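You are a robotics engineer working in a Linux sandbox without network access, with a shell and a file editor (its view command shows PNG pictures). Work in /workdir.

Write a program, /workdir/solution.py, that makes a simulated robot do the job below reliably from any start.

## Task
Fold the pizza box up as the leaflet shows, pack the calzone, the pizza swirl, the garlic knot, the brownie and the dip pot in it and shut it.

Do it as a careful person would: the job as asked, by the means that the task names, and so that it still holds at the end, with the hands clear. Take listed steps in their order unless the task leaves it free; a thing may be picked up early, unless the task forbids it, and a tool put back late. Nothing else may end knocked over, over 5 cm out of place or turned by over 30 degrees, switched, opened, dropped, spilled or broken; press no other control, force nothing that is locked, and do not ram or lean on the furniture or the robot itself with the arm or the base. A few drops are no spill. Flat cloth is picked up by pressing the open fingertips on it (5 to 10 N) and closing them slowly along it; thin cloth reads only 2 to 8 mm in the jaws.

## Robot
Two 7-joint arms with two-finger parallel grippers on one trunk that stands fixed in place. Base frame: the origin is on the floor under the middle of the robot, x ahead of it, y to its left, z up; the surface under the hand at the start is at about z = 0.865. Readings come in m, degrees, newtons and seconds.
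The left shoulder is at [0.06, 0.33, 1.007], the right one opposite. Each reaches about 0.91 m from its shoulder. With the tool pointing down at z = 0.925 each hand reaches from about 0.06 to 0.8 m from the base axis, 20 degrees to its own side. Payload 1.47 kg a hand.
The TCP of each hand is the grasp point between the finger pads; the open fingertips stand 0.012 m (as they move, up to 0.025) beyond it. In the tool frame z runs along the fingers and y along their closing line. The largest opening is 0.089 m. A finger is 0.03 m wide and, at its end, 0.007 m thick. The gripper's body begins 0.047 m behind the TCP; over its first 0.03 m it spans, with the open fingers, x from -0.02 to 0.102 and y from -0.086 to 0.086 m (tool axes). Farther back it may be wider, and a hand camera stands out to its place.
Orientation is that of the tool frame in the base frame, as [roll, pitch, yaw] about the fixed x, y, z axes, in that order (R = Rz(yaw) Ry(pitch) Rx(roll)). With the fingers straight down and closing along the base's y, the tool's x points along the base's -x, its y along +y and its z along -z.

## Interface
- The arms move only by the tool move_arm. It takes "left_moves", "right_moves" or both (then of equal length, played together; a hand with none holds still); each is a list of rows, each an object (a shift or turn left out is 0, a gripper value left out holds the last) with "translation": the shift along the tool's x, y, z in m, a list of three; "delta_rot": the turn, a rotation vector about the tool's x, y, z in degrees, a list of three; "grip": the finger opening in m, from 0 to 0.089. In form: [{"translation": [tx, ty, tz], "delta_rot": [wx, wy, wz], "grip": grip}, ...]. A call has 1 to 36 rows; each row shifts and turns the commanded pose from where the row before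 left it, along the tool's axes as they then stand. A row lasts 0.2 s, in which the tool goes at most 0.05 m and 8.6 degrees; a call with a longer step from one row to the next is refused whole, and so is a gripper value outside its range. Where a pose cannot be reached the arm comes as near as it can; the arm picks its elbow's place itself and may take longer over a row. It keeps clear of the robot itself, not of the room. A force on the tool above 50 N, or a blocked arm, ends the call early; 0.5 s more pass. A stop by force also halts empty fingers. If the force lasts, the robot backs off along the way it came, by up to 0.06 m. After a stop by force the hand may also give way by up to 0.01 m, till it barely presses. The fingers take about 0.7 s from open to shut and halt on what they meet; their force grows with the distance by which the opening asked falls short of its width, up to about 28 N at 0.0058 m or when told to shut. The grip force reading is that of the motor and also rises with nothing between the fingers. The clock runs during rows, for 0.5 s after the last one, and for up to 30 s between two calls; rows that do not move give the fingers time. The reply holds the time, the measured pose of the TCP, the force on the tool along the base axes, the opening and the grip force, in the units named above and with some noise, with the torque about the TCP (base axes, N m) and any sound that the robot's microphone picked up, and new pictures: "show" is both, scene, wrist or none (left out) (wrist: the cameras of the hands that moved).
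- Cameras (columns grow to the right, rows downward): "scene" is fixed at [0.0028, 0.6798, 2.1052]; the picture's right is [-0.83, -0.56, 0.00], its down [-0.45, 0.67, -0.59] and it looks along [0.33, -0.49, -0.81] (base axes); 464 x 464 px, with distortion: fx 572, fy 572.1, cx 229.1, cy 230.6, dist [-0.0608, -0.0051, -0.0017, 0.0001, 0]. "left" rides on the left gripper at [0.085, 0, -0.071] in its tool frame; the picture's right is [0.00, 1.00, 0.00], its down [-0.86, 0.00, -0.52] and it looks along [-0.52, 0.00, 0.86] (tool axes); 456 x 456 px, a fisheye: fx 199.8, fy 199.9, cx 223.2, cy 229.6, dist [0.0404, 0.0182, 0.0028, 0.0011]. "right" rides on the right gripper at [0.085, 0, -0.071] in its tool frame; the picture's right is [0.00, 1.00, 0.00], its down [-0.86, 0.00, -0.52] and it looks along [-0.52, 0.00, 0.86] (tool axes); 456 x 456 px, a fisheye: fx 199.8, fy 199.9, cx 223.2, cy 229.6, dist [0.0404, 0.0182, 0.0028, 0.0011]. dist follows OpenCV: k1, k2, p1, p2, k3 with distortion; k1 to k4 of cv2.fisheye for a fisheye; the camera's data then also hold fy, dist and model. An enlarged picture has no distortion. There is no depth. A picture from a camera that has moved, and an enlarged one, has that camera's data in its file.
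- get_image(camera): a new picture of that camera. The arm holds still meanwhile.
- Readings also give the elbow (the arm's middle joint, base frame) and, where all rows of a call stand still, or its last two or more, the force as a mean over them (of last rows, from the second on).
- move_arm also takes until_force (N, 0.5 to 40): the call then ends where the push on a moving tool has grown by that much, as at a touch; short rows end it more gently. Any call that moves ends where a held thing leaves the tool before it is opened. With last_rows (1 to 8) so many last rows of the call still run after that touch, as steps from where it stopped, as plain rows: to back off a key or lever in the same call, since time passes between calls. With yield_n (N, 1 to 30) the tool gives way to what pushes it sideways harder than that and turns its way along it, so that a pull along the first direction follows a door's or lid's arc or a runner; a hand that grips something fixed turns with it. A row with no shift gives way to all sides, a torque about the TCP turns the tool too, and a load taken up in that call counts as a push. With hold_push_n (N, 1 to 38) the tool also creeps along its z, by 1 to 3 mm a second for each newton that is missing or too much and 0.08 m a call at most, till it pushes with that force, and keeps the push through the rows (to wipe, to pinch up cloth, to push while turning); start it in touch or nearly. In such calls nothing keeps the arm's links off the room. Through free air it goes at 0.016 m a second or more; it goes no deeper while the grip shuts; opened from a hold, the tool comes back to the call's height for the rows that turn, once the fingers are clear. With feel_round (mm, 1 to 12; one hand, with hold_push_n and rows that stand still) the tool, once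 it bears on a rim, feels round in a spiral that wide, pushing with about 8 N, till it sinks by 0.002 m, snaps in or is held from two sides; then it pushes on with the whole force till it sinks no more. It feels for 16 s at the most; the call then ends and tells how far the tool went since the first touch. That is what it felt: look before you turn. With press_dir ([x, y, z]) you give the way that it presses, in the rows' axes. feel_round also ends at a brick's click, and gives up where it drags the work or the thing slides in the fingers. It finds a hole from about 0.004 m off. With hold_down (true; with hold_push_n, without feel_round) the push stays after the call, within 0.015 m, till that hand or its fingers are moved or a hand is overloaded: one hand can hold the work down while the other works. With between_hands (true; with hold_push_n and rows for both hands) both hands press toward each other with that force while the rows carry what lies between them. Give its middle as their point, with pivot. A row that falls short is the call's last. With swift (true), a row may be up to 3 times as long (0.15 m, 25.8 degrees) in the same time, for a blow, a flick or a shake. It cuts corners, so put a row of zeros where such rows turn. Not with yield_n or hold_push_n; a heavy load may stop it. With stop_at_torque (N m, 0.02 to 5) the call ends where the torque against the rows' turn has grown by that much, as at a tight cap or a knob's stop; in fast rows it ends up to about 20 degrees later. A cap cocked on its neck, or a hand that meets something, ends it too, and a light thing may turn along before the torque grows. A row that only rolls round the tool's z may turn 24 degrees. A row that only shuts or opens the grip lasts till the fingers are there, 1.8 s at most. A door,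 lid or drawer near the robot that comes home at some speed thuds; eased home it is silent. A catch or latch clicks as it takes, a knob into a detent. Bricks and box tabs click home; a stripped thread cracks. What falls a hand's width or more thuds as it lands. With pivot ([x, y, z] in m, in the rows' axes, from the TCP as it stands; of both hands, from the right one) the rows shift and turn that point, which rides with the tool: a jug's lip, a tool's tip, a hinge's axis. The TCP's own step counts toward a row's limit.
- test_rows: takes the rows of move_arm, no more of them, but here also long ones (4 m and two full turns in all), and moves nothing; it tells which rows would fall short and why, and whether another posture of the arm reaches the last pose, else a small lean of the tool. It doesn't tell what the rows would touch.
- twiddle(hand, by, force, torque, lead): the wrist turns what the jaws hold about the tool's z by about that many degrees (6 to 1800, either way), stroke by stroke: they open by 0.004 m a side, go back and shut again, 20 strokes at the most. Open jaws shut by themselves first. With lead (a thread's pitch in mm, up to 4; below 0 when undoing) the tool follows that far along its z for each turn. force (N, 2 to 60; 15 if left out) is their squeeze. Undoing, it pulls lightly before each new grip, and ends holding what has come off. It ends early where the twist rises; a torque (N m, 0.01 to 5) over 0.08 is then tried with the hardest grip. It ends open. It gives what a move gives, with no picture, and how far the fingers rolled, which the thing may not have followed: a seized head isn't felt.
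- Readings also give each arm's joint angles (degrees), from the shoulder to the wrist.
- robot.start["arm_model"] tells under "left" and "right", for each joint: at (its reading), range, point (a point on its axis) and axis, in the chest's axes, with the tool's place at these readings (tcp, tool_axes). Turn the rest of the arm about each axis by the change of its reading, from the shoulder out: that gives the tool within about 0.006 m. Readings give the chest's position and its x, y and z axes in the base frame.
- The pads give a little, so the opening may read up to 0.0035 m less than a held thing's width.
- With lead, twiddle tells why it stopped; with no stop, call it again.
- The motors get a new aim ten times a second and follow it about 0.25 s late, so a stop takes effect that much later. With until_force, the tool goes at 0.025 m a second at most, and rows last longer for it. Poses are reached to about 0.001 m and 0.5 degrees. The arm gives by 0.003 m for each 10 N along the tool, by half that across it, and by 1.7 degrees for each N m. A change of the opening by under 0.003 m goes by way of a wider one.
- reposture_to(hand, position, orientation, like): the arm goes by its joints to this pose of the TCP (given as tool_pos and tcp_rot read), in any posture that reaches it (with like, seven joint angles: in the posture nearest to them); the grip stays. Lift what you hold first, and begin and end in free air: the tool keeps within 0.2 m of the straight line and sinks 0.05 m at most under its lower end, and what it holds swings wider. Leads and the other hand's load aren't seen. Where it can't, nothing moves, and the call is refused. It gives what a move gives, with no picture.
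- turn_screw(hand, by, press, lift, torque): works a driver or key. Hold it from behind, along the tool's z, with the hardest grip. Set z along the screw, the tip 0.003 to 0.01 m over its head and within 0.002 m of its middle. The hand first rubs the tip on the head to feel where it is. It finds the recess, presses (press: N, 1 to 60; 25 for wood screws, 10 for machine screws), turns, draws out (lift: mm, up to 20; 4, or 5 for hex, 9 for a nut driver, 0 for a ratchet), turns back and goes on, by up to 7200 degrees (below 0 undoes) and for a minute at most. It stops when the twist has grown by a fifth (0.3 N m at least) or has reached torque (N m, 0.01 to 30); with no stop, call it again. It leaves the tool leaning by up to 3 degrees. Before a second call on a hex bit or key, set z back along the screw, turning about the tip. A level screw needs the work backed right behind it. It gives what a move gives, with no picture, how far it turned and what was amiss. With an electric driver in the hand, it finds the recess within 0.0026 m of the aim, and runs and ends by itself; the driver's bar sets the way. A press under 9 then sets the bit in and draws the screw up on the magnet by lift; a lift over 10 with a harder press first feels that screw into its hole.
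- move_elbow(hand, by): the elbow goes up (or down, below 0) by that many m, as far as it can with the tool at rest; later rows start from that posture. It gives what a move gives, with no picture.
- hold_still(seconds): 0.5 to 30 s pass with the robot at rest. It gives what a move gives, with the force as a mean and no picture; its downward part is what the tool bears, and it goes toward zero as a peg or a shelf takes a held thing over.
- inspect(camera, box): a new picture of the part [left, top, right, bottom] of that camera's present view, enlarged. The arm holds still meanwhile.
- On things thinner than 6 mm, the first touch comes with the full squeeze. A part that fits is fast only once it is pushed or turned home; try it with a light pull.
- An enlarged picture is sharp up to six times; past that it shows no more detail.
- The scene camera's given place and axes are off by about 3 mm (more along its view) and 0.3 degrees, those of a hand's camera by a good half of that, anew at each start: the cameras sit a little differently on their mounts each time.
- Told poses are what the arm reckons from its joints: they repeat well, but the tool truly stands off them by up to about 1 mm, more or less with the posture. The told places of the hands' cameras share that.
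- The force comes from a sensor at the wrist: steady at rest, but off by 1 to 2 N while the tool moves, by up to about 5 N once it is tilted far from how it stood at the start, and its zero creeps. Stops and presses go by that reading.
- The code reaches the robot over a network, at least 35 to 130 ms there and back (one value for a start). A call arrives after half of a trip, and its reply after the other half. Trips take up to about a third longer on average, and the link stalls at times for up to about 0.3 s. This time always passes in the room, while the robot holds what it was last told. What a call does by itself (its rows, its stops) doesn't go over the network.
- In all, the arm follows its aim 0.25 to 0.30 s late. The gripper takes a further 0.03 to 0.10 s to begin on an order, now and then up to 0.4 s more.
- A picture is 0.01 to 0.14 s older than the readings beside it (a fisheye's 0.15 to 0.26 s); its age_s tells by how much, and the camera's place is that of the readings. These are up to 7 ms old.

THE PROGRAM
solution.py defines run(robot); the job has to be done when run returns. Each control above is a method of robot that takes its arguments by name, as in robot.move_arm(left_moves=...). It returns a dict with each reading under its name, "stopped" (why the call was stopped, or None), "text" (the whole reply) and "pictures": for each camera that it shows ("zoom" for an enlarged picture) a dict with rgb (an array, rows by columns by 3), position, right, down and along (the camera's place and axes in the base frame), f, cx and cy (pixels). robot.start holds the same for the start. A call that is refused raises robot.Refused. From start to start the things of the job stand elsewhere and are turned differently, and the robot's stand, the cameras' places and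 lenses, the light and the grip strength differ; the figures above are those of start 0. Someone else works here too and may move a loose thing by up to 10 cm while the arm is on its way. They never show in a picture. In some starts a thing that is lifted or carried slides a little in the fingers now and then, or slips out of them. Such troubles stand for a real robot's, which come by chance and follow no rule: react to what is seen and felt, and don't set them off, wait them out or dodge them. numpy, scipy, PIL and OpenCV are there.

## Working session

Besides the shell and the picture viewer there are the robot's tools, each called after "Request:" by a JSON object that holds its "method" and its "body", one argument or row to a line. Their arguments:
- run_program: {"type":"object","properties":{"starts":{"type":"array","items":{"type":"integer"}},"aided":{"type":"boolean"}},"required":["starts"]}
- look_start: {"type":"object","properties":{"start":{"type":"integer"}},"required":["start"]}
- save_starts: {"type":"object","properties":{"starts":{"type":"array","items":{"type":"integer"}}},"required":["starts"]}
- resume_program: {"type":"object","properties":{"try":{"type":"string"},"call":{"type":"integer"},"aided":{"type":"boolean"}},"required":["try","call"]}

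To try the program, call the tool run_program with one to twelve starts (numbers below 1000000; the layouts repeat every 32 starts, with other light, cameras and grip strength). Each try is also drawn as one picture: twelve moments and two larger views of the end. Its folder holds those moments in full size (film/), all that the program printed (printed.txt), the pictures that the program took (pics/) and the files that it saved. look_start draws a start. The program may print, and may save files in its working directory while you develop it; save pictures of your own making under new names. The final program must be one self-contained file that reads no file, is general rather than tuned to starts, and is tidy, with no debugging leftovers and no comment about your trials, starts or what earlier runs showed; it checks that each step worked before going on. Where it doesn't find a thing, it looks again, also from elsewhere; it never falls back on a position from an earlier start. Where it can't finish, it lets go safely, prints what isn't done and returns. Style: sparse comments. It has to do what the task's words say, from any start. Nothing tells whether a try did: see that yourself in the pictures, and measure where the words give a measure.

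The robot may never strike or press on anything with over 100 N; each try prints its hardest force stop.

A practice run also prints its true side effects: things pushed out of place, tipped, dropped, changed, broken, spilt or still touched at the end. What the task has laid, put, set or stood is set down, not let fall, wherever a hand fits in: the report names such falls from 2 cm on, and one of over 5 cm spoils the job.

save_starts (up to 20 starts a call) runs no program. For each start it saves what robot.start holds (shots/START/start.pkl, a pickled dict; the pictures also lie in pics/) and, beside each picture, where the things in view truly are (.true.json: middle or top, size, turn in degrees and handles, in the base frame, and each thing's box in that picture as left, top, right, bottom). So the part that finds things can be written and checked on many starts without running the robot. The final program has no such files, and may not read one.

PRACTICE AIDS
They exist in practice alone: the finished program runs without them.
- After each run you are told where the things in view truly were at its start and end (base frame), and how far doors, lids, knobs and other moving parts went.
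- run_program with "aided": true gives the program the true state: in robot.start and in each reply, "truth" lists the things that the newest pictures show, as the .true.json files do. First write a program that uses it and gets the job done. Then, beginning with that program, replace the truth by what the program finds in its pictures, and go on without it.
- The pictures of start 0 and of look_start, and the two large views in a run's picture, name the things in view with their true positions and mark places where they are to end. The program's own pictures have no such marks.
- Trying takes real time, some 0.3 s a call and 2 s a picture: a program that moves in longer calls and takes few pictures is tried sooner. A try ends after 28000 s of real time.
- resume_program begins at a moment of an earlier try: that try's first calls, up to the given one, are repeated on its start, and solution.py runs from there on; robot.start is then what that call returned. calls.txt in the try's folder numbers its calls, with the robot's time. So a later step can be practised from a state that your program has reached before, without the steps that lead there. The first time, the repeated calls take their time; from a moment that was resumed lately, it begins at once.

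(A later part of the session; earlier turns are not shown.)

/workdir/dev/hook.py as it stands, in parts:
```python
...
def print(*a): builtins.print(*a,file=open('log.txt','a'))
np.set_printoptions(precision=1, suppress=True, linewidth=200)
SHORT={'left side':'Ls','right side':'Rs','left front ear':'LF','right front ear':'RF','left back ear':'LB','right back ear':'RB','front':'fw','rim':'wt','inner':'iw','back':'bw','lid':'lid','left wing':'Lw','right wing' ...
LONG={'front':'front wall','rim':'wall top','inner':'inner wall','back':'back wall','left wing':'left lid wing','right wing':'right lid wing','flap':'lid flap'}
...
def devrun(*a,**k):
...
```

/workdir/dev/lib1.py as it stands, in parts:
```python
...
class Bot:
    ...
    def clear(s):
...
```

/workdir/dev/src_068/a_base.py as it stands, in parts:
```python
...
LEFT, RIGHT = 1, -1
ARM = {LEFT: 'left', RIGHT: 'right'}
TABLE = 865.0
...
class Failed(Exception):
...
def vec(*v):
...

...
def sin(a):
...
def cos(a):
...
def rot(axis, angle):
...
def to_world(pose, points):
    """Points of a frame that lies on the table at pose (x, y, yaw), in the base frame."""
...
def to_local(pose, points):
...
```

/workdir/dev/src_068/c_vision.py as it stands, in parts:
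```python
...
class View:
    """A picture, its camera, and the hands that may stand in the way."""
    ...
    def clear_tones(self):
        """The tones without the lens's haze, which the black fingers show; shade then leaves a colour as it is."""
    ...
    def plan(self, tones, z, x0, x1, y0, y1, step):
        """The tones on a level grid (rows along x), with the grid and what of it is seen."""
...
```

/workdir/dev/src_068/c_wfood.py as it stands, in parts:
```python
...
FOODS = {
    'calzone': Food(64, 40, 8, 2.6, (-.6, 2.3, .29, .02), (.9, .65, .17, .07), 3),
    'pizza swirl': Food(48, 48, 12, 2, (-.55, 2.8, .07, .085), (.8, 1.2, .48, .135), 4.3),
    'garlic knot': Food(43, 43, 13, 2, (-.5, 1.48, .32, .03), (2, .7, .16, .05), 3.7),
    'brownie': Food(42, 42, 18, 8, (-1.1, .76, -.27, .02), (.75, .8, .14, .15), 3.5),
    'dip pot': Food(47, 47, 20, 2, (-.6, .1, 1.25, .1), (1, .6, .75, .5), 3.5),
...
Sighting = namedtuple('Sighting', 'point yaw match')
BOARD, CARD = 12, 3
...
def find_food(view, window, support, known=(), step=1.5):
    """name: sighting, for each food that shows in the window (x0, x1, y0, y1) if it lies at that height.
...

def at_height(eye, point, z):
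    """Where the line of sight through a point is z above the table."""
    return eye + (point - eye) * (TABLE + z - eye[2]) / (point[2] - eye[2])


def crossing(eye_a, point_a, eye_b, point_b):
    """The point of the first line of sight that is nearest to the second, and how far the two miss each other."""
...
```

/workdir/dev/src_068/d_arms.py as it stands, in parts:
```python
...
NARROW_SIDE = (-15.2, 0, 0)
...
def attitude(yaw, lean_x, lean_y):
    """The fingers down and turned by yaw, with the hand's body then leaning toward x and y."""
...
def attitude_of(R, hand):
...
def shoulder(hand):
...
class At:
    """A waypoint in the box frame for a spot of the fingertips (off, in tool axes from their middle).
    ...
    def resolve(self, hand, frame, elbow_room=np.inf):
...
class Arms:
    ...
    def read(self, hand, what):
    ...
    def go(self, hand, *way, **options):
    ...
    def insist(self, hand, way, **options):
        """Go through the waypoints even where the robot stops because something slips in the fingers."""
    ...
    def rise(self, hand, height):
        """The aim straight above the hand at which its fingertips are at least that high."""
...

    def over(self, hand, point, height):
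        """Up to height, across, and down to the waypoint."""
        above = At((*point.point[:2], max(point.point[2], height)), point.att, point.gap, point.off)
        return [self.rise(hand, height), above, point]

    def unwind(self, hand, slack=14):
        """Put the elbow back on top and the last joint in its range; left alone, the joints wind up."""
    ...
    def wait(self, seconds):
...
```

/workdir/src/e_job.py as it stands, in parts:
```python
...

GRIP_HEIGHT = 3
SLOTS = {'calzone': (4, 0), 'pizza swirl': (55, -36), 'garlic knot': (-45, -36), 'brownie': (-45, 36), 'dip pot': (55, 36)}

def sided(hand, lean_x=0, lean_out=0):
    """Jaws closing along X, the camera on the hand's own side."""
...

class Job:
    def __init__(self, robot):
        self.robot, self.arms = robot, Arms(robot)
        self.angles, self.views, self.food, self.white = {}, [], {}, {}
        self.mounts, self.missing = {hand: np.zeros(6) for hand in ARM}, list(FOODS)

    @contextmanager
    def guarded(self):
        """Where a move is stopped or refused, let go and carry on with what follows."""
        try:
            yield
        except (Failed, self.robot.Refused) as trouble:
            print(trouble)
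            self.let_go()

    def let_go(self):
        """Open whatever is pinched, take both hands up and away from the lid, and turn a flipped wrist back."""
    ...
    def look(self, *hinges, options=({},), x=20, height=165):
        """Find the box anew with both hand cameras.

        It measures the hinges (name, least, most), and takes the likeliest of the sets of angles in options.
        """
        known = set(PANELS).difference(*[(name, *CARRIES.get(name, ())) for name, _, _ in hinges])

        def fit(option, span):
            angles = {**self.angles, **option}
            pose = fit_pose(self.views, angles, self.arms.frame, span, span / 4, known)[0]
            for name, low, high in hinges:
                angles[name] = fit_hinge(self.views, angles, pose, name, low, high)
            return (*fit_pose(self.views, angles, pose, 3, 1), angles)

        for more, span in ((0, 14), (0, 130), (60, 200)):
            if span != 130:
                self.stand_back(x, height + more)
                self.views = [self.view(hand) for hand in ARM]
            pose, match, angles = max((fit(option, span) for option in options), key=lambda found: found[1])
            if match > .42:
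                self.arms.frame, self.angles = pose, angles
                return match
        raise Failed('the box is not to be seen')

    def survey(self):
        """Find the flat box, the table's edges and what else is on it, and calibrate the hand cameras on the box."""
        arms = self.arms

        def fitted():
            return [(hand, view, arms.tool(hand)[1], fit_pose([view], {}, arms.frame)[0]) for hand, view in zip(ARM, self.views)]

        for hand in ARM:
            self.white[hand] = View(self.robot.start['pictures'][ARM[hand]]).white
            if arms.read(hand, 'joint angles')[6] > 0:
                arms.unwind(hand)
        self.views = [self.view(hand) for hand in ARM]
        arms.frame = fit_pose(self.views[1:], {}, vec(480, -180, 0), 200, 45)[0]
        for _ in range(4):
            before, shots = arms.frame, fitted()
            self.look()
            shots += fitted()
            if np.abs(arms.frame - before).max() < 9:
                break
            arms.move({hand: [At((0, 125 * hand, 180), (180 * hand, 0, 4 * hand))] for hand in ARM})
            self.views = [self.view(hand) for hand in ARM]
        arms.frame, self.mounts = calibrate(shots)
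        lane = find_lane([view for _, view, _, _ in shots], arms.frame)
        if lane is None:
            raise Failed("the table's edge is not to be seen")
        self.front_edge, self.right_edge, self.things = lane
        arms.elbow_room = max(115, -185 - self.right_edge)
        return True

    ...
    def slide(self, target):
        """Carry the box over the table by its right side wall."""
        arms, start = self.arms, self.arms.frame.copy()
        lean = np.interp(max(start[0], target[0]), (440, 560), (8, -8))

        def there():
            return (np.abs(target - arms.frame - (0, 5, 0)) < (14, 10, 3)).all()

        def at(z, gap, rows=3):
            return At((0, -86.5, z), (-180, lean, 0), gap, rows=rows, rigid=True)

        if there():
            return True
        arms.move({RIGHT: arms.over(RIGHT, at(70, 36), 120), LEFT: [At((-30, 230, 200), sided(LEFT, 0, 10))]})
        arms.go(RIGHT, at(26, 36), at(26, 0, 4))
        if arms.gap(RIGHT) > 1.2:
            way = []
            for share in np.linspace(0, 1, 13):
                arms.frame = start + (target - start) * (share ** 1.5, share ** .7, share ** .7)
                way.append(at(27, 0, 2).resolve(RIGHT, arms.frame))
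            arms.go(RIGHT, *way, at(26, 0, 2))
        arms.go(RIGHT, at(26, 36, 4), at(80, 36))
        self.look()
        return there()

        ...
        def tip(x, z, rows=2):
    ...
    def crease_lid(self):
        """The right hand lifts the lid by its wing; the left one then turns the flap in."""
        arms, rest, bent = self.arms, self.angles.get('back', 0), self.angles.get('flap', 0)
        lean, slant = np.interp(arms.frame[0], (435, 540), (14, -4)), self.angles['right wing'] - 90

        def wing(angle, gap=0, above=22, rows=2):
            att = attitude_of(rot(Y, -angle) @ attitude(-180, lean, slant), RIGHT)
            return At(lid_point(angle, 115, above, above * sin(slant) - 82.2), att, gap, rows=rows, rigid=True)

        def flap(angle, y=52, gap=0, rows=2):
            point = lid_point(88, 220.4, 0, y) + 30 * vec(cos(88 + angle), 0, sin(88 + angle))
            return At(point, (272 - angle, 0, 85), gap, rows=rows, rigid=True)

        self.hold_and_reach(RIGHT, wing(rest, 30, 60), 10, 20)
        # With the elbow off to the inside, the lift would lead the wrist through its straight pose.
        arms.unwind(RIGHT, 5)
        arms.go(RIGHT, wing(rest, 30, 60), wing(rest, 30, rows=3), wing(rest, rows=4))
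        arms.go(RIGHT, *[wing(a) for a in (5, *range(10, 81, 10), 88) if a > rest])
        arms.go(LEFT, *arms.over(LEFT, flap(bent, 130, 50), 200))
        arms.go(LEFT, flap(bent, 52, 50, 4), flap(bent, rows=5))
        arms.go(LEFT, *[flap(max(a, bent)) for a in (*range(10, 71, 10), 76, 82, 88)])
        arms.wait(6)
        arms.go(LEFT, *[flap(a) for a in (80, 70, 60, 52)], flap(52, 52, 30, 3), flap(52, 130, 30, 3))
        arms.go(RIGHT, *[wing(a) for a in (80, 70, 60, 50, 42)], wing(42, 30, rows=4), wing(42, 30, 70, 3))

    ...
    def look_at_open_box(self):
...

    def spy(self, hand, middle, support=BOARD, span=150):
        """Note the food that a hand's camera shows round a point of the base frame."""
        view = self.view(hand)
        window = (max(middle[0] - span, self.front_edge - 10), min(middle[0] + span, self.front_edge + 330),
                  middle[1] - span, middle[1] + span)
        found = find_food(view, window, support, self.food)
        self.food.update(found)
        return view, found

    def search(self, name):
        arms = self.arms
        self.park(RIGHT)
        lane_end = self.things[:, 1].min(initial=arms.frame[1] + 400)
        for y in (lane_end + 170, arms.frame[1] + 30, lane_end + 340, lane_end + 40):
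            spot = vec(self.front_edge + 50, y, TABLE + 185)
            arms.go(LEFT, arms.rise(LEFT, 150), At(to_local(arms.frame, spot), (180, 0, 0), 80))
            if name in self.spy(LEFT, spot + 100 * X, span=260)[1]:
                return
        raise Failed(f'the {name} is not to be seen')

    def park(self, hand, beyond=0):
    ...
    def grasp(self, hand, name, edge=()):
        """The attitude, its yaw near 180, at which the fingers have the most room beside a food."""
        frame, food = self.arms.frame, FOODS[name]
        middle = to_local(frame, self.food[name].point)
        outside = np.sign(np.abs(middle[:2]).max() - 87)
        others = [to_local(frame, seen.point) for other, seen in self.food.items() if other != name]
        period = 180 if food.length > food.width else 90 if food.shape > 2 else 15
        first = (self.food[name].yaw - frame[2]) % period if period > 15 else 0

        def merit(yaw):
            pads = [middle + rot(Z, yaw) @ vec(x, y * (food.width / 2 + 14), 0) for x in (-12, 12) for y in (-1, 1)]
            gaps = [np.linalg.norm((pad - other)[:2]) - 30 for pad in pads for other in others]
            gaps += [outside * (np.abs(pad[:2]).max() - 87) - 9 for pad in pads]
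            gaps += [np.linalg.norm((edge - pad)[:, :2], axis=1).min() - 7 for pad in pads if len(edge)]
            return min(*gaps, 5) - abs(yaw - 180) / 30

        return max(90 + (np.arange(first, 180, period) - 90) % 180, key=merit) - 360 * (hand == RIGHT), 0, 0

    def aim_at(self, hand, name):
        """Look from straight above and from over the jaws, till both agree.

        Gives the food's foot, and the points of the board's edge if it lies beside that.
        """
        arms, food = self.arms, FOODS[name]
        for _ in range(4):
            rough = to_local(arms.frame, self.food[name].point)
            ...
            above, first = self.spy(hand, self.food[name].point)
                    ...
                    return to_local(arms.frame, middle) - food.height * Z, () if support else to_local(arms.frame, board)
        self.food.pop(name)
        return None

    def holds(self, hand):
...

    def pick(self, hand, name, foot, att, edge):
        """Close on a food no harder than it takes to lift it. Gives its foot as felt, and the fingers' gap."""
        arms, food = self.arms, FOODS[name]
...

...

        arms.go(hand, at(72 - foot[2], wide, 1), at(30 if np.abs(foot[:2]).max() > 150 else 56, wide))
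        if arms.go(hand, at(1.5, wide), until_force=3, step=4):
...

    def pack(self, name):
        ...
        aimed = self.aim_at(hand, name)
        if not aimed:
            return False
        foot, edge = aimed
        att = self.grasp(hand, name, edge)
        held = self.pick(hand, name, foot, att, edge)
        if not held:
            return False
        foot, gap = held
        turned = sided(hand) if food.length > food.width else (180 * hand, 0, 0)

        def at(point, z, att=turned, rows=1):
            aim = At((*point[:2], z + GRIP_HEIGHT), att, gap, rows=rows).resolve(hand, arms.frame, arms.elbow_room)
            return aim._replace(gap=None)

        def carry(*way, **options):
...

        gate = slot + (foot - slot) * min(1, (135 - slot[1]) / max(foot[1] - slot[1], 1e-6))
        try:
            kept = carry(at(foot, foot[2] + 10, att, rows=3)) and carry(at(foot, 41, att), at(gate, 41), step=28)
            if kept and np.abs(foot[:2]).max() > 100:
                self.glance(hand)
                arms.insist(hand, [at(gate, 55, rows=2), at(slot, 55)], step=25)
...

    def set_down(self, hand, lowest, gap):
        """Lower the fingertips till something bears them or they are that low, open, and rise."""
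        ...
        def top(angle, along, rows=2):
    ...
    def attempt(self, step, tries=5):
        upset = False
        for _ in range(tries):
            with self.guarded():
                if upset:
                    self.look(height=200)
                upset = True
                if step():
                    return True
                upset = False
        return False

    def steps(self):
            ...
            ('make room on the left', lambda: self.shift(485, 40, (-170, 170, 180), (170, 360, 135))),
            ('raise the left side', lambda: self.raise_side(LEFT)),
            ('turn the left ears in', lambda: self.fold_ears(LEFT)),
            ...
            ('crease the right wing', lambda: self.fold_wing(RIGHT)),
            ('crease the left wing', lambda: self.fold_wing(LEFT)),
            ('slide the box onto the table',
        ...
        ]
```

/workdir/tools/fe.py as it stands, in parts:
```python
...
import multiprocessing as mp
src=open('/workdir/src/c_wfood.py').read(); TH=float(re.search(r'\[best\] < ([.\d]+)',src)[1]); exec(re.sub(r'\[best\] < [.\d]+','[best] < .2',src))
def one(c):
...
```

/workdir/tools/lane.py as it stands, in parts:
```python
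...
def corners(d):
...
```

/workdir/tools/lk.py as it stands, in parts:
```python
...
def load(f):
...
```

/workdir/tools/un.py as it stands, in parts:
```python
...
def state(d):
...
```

View /tmp/m.png

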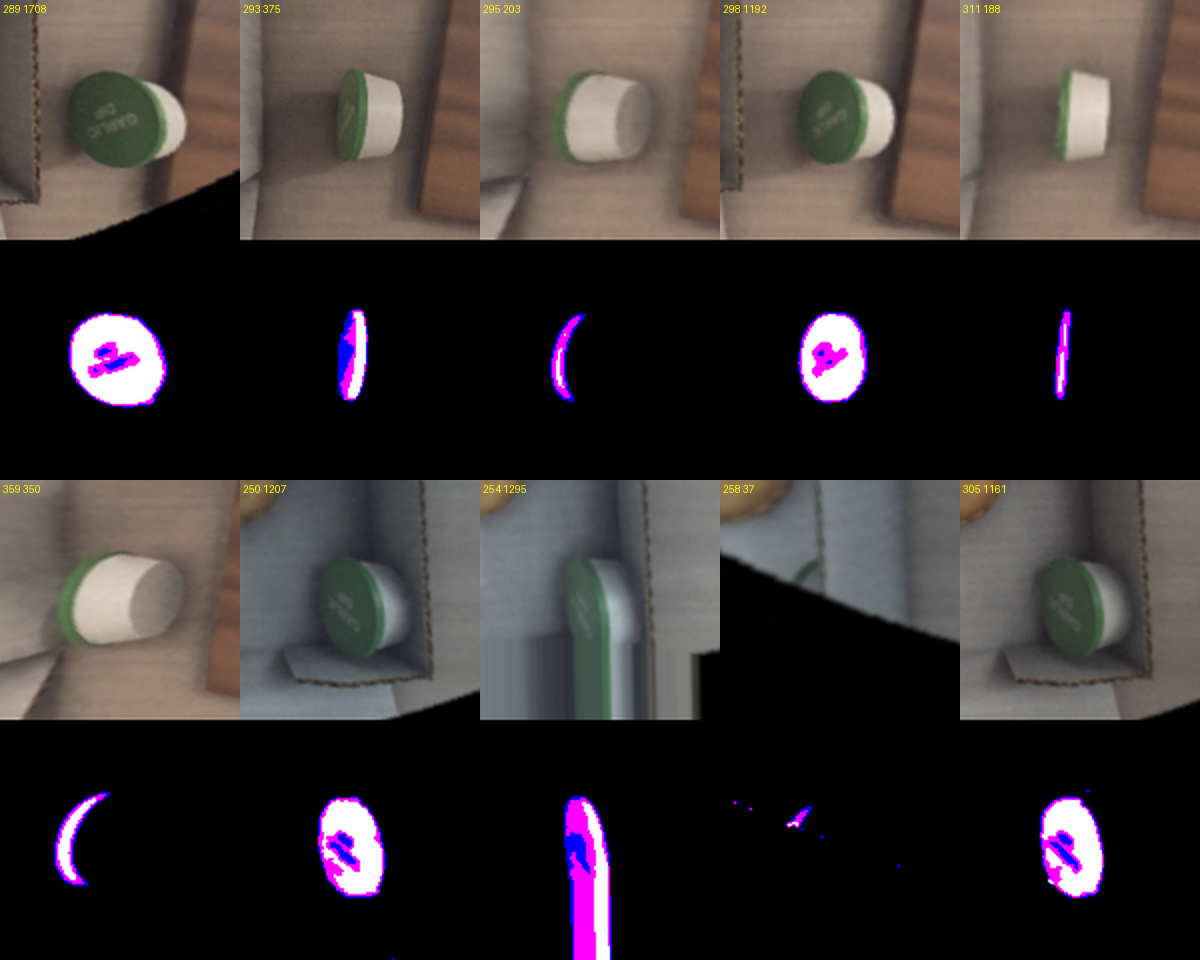

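```bash
cd /workdir; cp -r src dev/src_069; python - <<'E'
def sub(p,*pairs):
    s=open(p).read()
    for a,b in pairs:
        assert s.count(a)==1,a
        s=s.replace(a,b)
    open(p,'w').write(s)
sub('src/c_wfood.py',('''def at_height(eye''','''def green_patch(view, window, step=1.5):
    """The points of the largest green patch that could be the pot's lid, however the pot lies."""
    tones, grid, seen = view.plan(view.clear_tones(), TABLE + 27, *window, step)
    green = seen & (cv2.GaussianBlur(tones[..., 2] - .3 * tones[..., 1], (0, 0), .7) > .33)
    _, labels, stats, _ = cv2.connectedComponentsWithStats(green.astype(np.uint8))
    patches = [grid[labels == i] for i, (_, _, w, h, area) in enumerate(stats * step)
               if i and 30 < max(w, h) < 85 and area * step > 100]
    return max(patches, key=len, default=())


def at_height(eye'''))
sub('src/d_arms.py',('''    def over(self, hand, point, height):''','''    def holding(self, hand, waypoint):
        """The aim for a waypoint, with the grip left as it is."""
        return waypoint.resolve(hand, self.frame, self.elbow_room)._replace(gap=None)

    def over(self, hand, point, height):'''))
sub('src/e_job.py',
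('''class Job:
''','''def finger_corners(middle, yaw, width):
    """The outer corners of fingers that are open round a thing."""
    return [middle + rot(Z, yaw) @ vec(x, y * (width / 2 + 14), 0) for x in (-12, 12) for y in (-1, 1)]


def wall_room(middle, corners):
    """How far the corners stay from the box's walls, on the same side of them as the middle."""
    outside = np.sign(np.abs(middle[:2]).max() - 87)
    return min(outside * (np.abs(corner[:2]).max() - 87) for corner in corners)


class Job:
'''),
('''        self.angles, self.views, self.food, self.white = {}, [], {}, {}
        self.mounts, self.missing = {hand: np.zeros(6) for hand in ARM}, list(FOODS)
''','''        self.angles, self.views, self.food, self.served, self.white = {}, [], {}, {}, {}
        self.mounts, self.missing, self.upset = {hand: np.zeros(6) for hand in ARM}, list(FOODS), False
'''),
('''            print(trouble)
''','''            print(trouble)
            self.upset = True
'''),
('''                self.arms.frame, self.angles = pose, angles
''','''                self.arms.frame, self.angles, self.upset = pose, angles, False
'''),
('''        upset = False
        for _ in range(tries):
            with self.guarded():
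                if upset:
                    self.look(height=200)
                upset = True
                if step():
                    return True
                upset = False
''','''        for _ in range(tries):
            with self.guarded():
                if self.upset:
                    self.look(height=200)
                if step():
                    return True
'''),
('''    def spy(self, hand, middle, support=BOARD, span=150):
''','''    def window(self, middle, span):
        return (max(middle[0] - span, self.front_edge - 10), min(middle[0] + span, self.front_edge + 330),
                middle[1] - span, middle[1] + span)

    def spy(self, hand, middle, support=BOARD, span=150):
'''),
('''        window = (max(middle[0] - span, self.front_edge - 10), min(middle[0] + span, self.front_edge + 330),
                  middle[1] - span, middle[1] + span)
        found = find_food(view, window, support, self.food)
''','''        found = find_food(view, self.window(middle, span), support, self.food)
'''),
('''        lane_end = self.things[:, 1].min(initial=arms.frame[1] + 400)
''','''        lane_end, green = self.things[:, 1].min(initial=arms.frame[1] + 400), ()
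'''),
('''            if name in self.spy(LEFT, spot + 100 * X, span=260)[1]:
                return
        raise Failed(f'the {name} is not to be seen')
''','''            view, found = self.spy(LEFT, spot + 100 * X, span=260)
            if name in found:
                return
            green = max(green, green_patch(view, self.window(spot + 100 * X, 260)), key=len)
        if name != POT or not len(green):
            raise Failed(f'the {name} is not to be seen')
        self.food[name] = Sighting(green.mean(0), 0, 0)
'''),
('''        outside = np.sign(np.abs(middle[:2]).max() - 87)
        others = [''','''        others = ['''),
('''            pads = [middle + rot(Z, yaw) @ vec(x, y * (food.width / 2 + 14), 0) for x in (-12, 12) for y in (-1, 1)]
            gaps = [np.linalg.norm((pad - other)[:2]) - 30 for pad in pads for other in others]
            gaps += [outside * (np.abs(pad[:2]).max() - 87) - 9 for pad in pads]
            gaps += [np.linalg.norm((edge - pad)[:, :2], axis=1).min() - 7 for pad in pads if len(edge)]
            return min(*gaps, 5) - abs(yaw - 180) / 30
''','''            corners = finger_corners(middle, yaw, food.width)
            gaps = [np.linalg.norm((corner - other)[:2]) - 30 for corner in corners for other in others]
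            gaps += [np.linalg.norm((edge - corner)[:, :2], axis=1).min() - 7 for corner in corners if len(edge)]
            return min(*gaps, wall_room(middle, corners) - 9, 5) - abs(yaw - 180) / 30
'''),
('''    def pick(self, hand, name, foot, att, edge):
''','''    def push_box_off(self, x):
        """Push the left wall away, with a finger to either side of what lies against it at x."""
        arms = self.arms

        def at(y, z, rows=1):
            return At((np.clip(x, 10, 35), y, z), sided(LEFT), 80, NARROW_SIDE, rows)

        self.park(RIGHT)
        arms.go(LEFT, *arms.over(LEFT, at(97, 60), 100))
        arms.go(LEFT, at(97, 38), until_force=3, step=4)
        z = arms.tip(LEFT)[2] + 1
        arms.go(LEFT, at(97, z), at(57, z, 12), at(65, z), at(65, 100))
        arms.frame = arms.frame - 30 * Y
        self.look_at_open_box()

    def draw_in(self, hand, foot):
        """Draw a food that lies in the box off the wall, with a light touch on its top."""
        arms, att, inner = self.arms, (180 * hand, 0, 0), np.clip(foot, -40, 40)
        arms.go(hand, At((*foot[:2], 72), att), At((*foot[:2], 58), att))
        if arms.go(hand, At((*foot[:2], 12), att), until_force=2, step=2):
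            z = arms.tip(hand)[2]
            arms.go(hand, At((*inner[:2], z), att, rows=10))
        arms.go(hand, arms.rise(hand, 72))

    def stand_pot_up(self, hand, point):
        """If the pot lies on its side there, take it by its rim and tip it onto its base where it was served."""
        arms, width = self.arms, FOODS[POT].width

        def lid_from(spot):
            above = At((*to_local(arms.frame, spot)[:2], 105), (180 * hand, 0, 0), 80, (85, 0, 0))
            arms.go(hand, arms.rise(hand, 100), above)
            view = self.view(hand)
            return view.eye, green_patch(view, self.window(point, 80))

        for _ in range(2):
            above, lid = lid_from(point)
            if not len(lid):
                return
            point = lid.mean(0)
        _, (long, short, _), (_, axis, _) = np.linalg.svd(lid - point, full_matrices=False)
        # The lid's face shows from one end of the pot's axis only.
        aslant, face = max((lid_from(point + way * axis) for way in (-70, 70)), key=lambda seen: len(seen[1]))
        if short > .8 * long or not len(face):
            return
        rim = to_local(arms.frame, crossing(above, point, aslant, face.mean(0))[0])
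        x, y, _ = axis * np.sign(axis @ (point - aslant))
        att = attitude_of(attitude(np.degrees(np.arctan2(y, x)), 0, 0), hand) - (arms.frame[2], 0, 0)
        rim[2] = np.clip(rim[2], 22, 40)
        if self.pick(hand, POT, rim - 15 * Z, att, ()):
            x, y, _ = to_local(arms.frame, self.served[POT].point)
            way = At((*rim[:2], 68), att, width, rows=4), At((x, y, 68), (90 * hand, 0, 0), width)
            tipped = At((x, y, 45), (90 * hand, 0, 45 * hand), width, rigid=True)
            arms.insist(hand, [arms.holding(hand, waypoint) for waypoint in (*way, tipped)], step=28)
            self.set_down(hand, BOARD + 10, width + 16)
            self.food[POT] = self.served[POT]

    def pick(self, hand, name, foot, att, edge):
'''),
('''        arms.go(hand, at(72 - foot[2], wide, 1), at(30''','''        if wall_room(foot, finger_corners(foot, att[0], food.width)) < 5:
            if foot[1] > 87:
                self.push_box_off(foot[0])
            elif np.abs(foot[:2]).max() < 87 and name != POT:
                self.draw_in(hand, foot)
            return None
        arms.go(hand, at(72 - foot[2], wide, 1), at(30'''),
('''        if not aimed:
            return False
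        foot, edge = aimed
''','''        if not aimed:
            lost = self.food.pop(name)
            if name == POT and POT in self.served:
                self.stand_pot_up(hand, lost.point)
            return False
        self.served.setdefault(name, self.food[name])
        foot, edge = aimed
'''),
('''        self.food.pop(name)
        return None
''','''        return None
'''),
('''            aim = At((*point[:2], z + GRIP_HEIGHT), att, gap, rows=rows).resolve(hand, arms.frame, arms.elbow_room)
            return aim._replace(gap=None)
''','''            return arms.holding(hand, At((*point[:2], z + GRIP_HEIGHT), att, gap, rows=rows))
'''),
('''        gate = slot + (foot - slot) * min(1, (135 - slot[1]) / max(foot[1] - slot[1], 1e-6))
''','''        gate = vec(0, 135, 0) if foot[1] > 135 else foot
'''),
('''GRIP_HEIGHT = 3
''','''GRIP_HEIGHT, POT = 3, 'dip pot'
'''),
)
E
cat > /tmp/g2.py <<'E'
exec(open('/workdir/tools/vt.py').read())
import random
F=sorted(glob.glob('runs/06[78]*/spy*.pkl')); random.seed(1); random.shuffle(F); bad=0;n=0;t=time.time()
for f in F[:400]:
    S=pickle.load(open(f,'rb')); v=View(S['pic'],S['hands'],S['white']); m=S['a'][0]
    fe=S['frame'][0]-130
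    g=green_patch(v,(fe-10,fe+330,m[1]-260,m[1]+260))
    if len(g) and 'dip pot' in S['T']:
        n+=1; e=np.linalg.norm(g.mean(0)[:2]-vec(*S['T']['dip pot']['centre'][:2])*1000)
        if e>35: bad+=1; print(f,len(g),g.mean(0),round(e))
    if time.time()-t>50: break
print(n,bad)
E
python /tmp/g2.py | tail -20
```

```text
270 0
```

```bash
cd /workdir; python - <<'E'
def sub(p,*pairs):
    s=open(p).read()
    for a,b in pairs:
        assert s.count(a)==1,a
        s=s.replace(a,b)
    open(p,'w').write(s)
sub('src/e_job.py',
('''        gate = vec(0, 135, 0) if foot[1] > 135 else foot
''','''        # Low over the table, and high only to cross the wall, far from its corners.
        beside = foot[1] > 87
        gate, height = ((0, 135), 41) if beside else (slot, 55)
'''),
('''carry(at(foot, 41, att), at(gate, 41), step=28)
            if kept and np.abs(foot[:2]).max() > 100:
''','''carry(at(foot, height, att), at(gate, height), step=28)
            if kept and beside:
'''))
E
cat > /tmp/s.py <<'E'
exec(open('/workdir/tools/un.py').read())
S=state('runs/069_start144')
T=S['things']; th=[[int(x),float(T[np.abs(T[:,0]-x)<=5,1].min())] for x in np.arange(200,1000,10) if (np.abs(T[:,0]-x)<=5).any()]
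A={'left side':90,'right side':90,'front':89,'rim':84,'inner':95,'left wing':94,'right wing':94,'left front ear':89,'left back ear':89,'right front ear':89,'right back ear':89,'back':30,'lid':0,'flap':50}
D=dict(frame=[434.2,-188.3,.6],angles=A,white={k:np.round(v,3).tolist() for k,v in S['white'].items()},mounts={k:np.round(v,3).tolist() for k,v in S['mounts'].items()},front_edge=float(S['front_edge']),right_edge=float(S['right_edge']),things=th)
open('dev/exp_pot.py','w').write('S144='+repr(D)+'''
def exp(robot):
    spy=Spy(robot); job=spy.job=Job(spy); job.survey(); arms=job.arms
    k=int(robot.start['left_tool_pos'][0]*1e4+robot.start['left_tool_pos'][1]*1e4)
    def take(name):
        spy.item=name
        if name not in job.food: job.search(name)
        start=to_local(arms.frame,job.food[name].point)
        hand=min(ARM,key=lambda h:max(650,*[np.linalg.norm((to_world(arms.frame,p)-shoulder(h))[:2])-15*h for p in (start,vec(20,20,0))])-h)
        job.park(-hand,start[1]); arms.go(hand,arms.rise(hand,125)); arms.unwind(hand)
        foot,edge=job.aim_at(hand,name); job.served[name]=job.food[name]; att=job.grasp(hand,name,edge)
        assert job.pick(hand,name,foot,att,edge)
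        arms.insist(hand,[arms.holding(hand,At((*foot[:2],55),att,45,rows=4))])
        return hand,foot,att
    hand,foot,att=take(POT)
    yaw=(90,135,180,225,270,60)[k%6]*hand
    spot=(25,30) if k%5<3 else foot[:2]
    print('== LAY',yaw,spot,hand)
    lean=66*vec(cos(yaw),sin(yaw))
    arms.insist(hand,[arms.holding(hand,w) for w in (At((*spot,70),(yaw,0,0),47),At((*spot,70),(yaw,*lean),47,rigid=True))],step=28)
    job.set_down(hand,10,66); job.food.clear()
    arms.go(hand,arms.rise(hand,150)); arms.go(hand,At((*spot,150),(180*hand,0,0),60)); arms.unwind(hand)
    print('RESULT',job.attempt(lambda:job.pack(POT),3),spy.T[POT]['tilt'],I(to_local(arms.frame,vec(*spy.T[POT]['centre'])*1000)))
    name=list(FOODS)[k%4]
    hand,foot,att=take(name)
    arms.insist(hand,[arms.holding(hand,At((-20,63,55),(180*hand,0,0),45))],step=28); job.set_down(hand,5.5,FOODS[name].width+7)
    print('== DRAW',name)
    job.draw_in(hand,vec(-20,63,3)); job.view(hand); arms.wait(.5)
    job.let_go()
def run(robot):
    if robot.start['time_s']>1: return devrun(robot,12,13,S144) and None
    try: exp(robot)
    except Exception:
        import traceback; print('EXC',traceback.format_exc()[-900:])
''')
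E
python /tmp/s.py; ./mk dev/exp_pot.py
```

```text
(no output)
```

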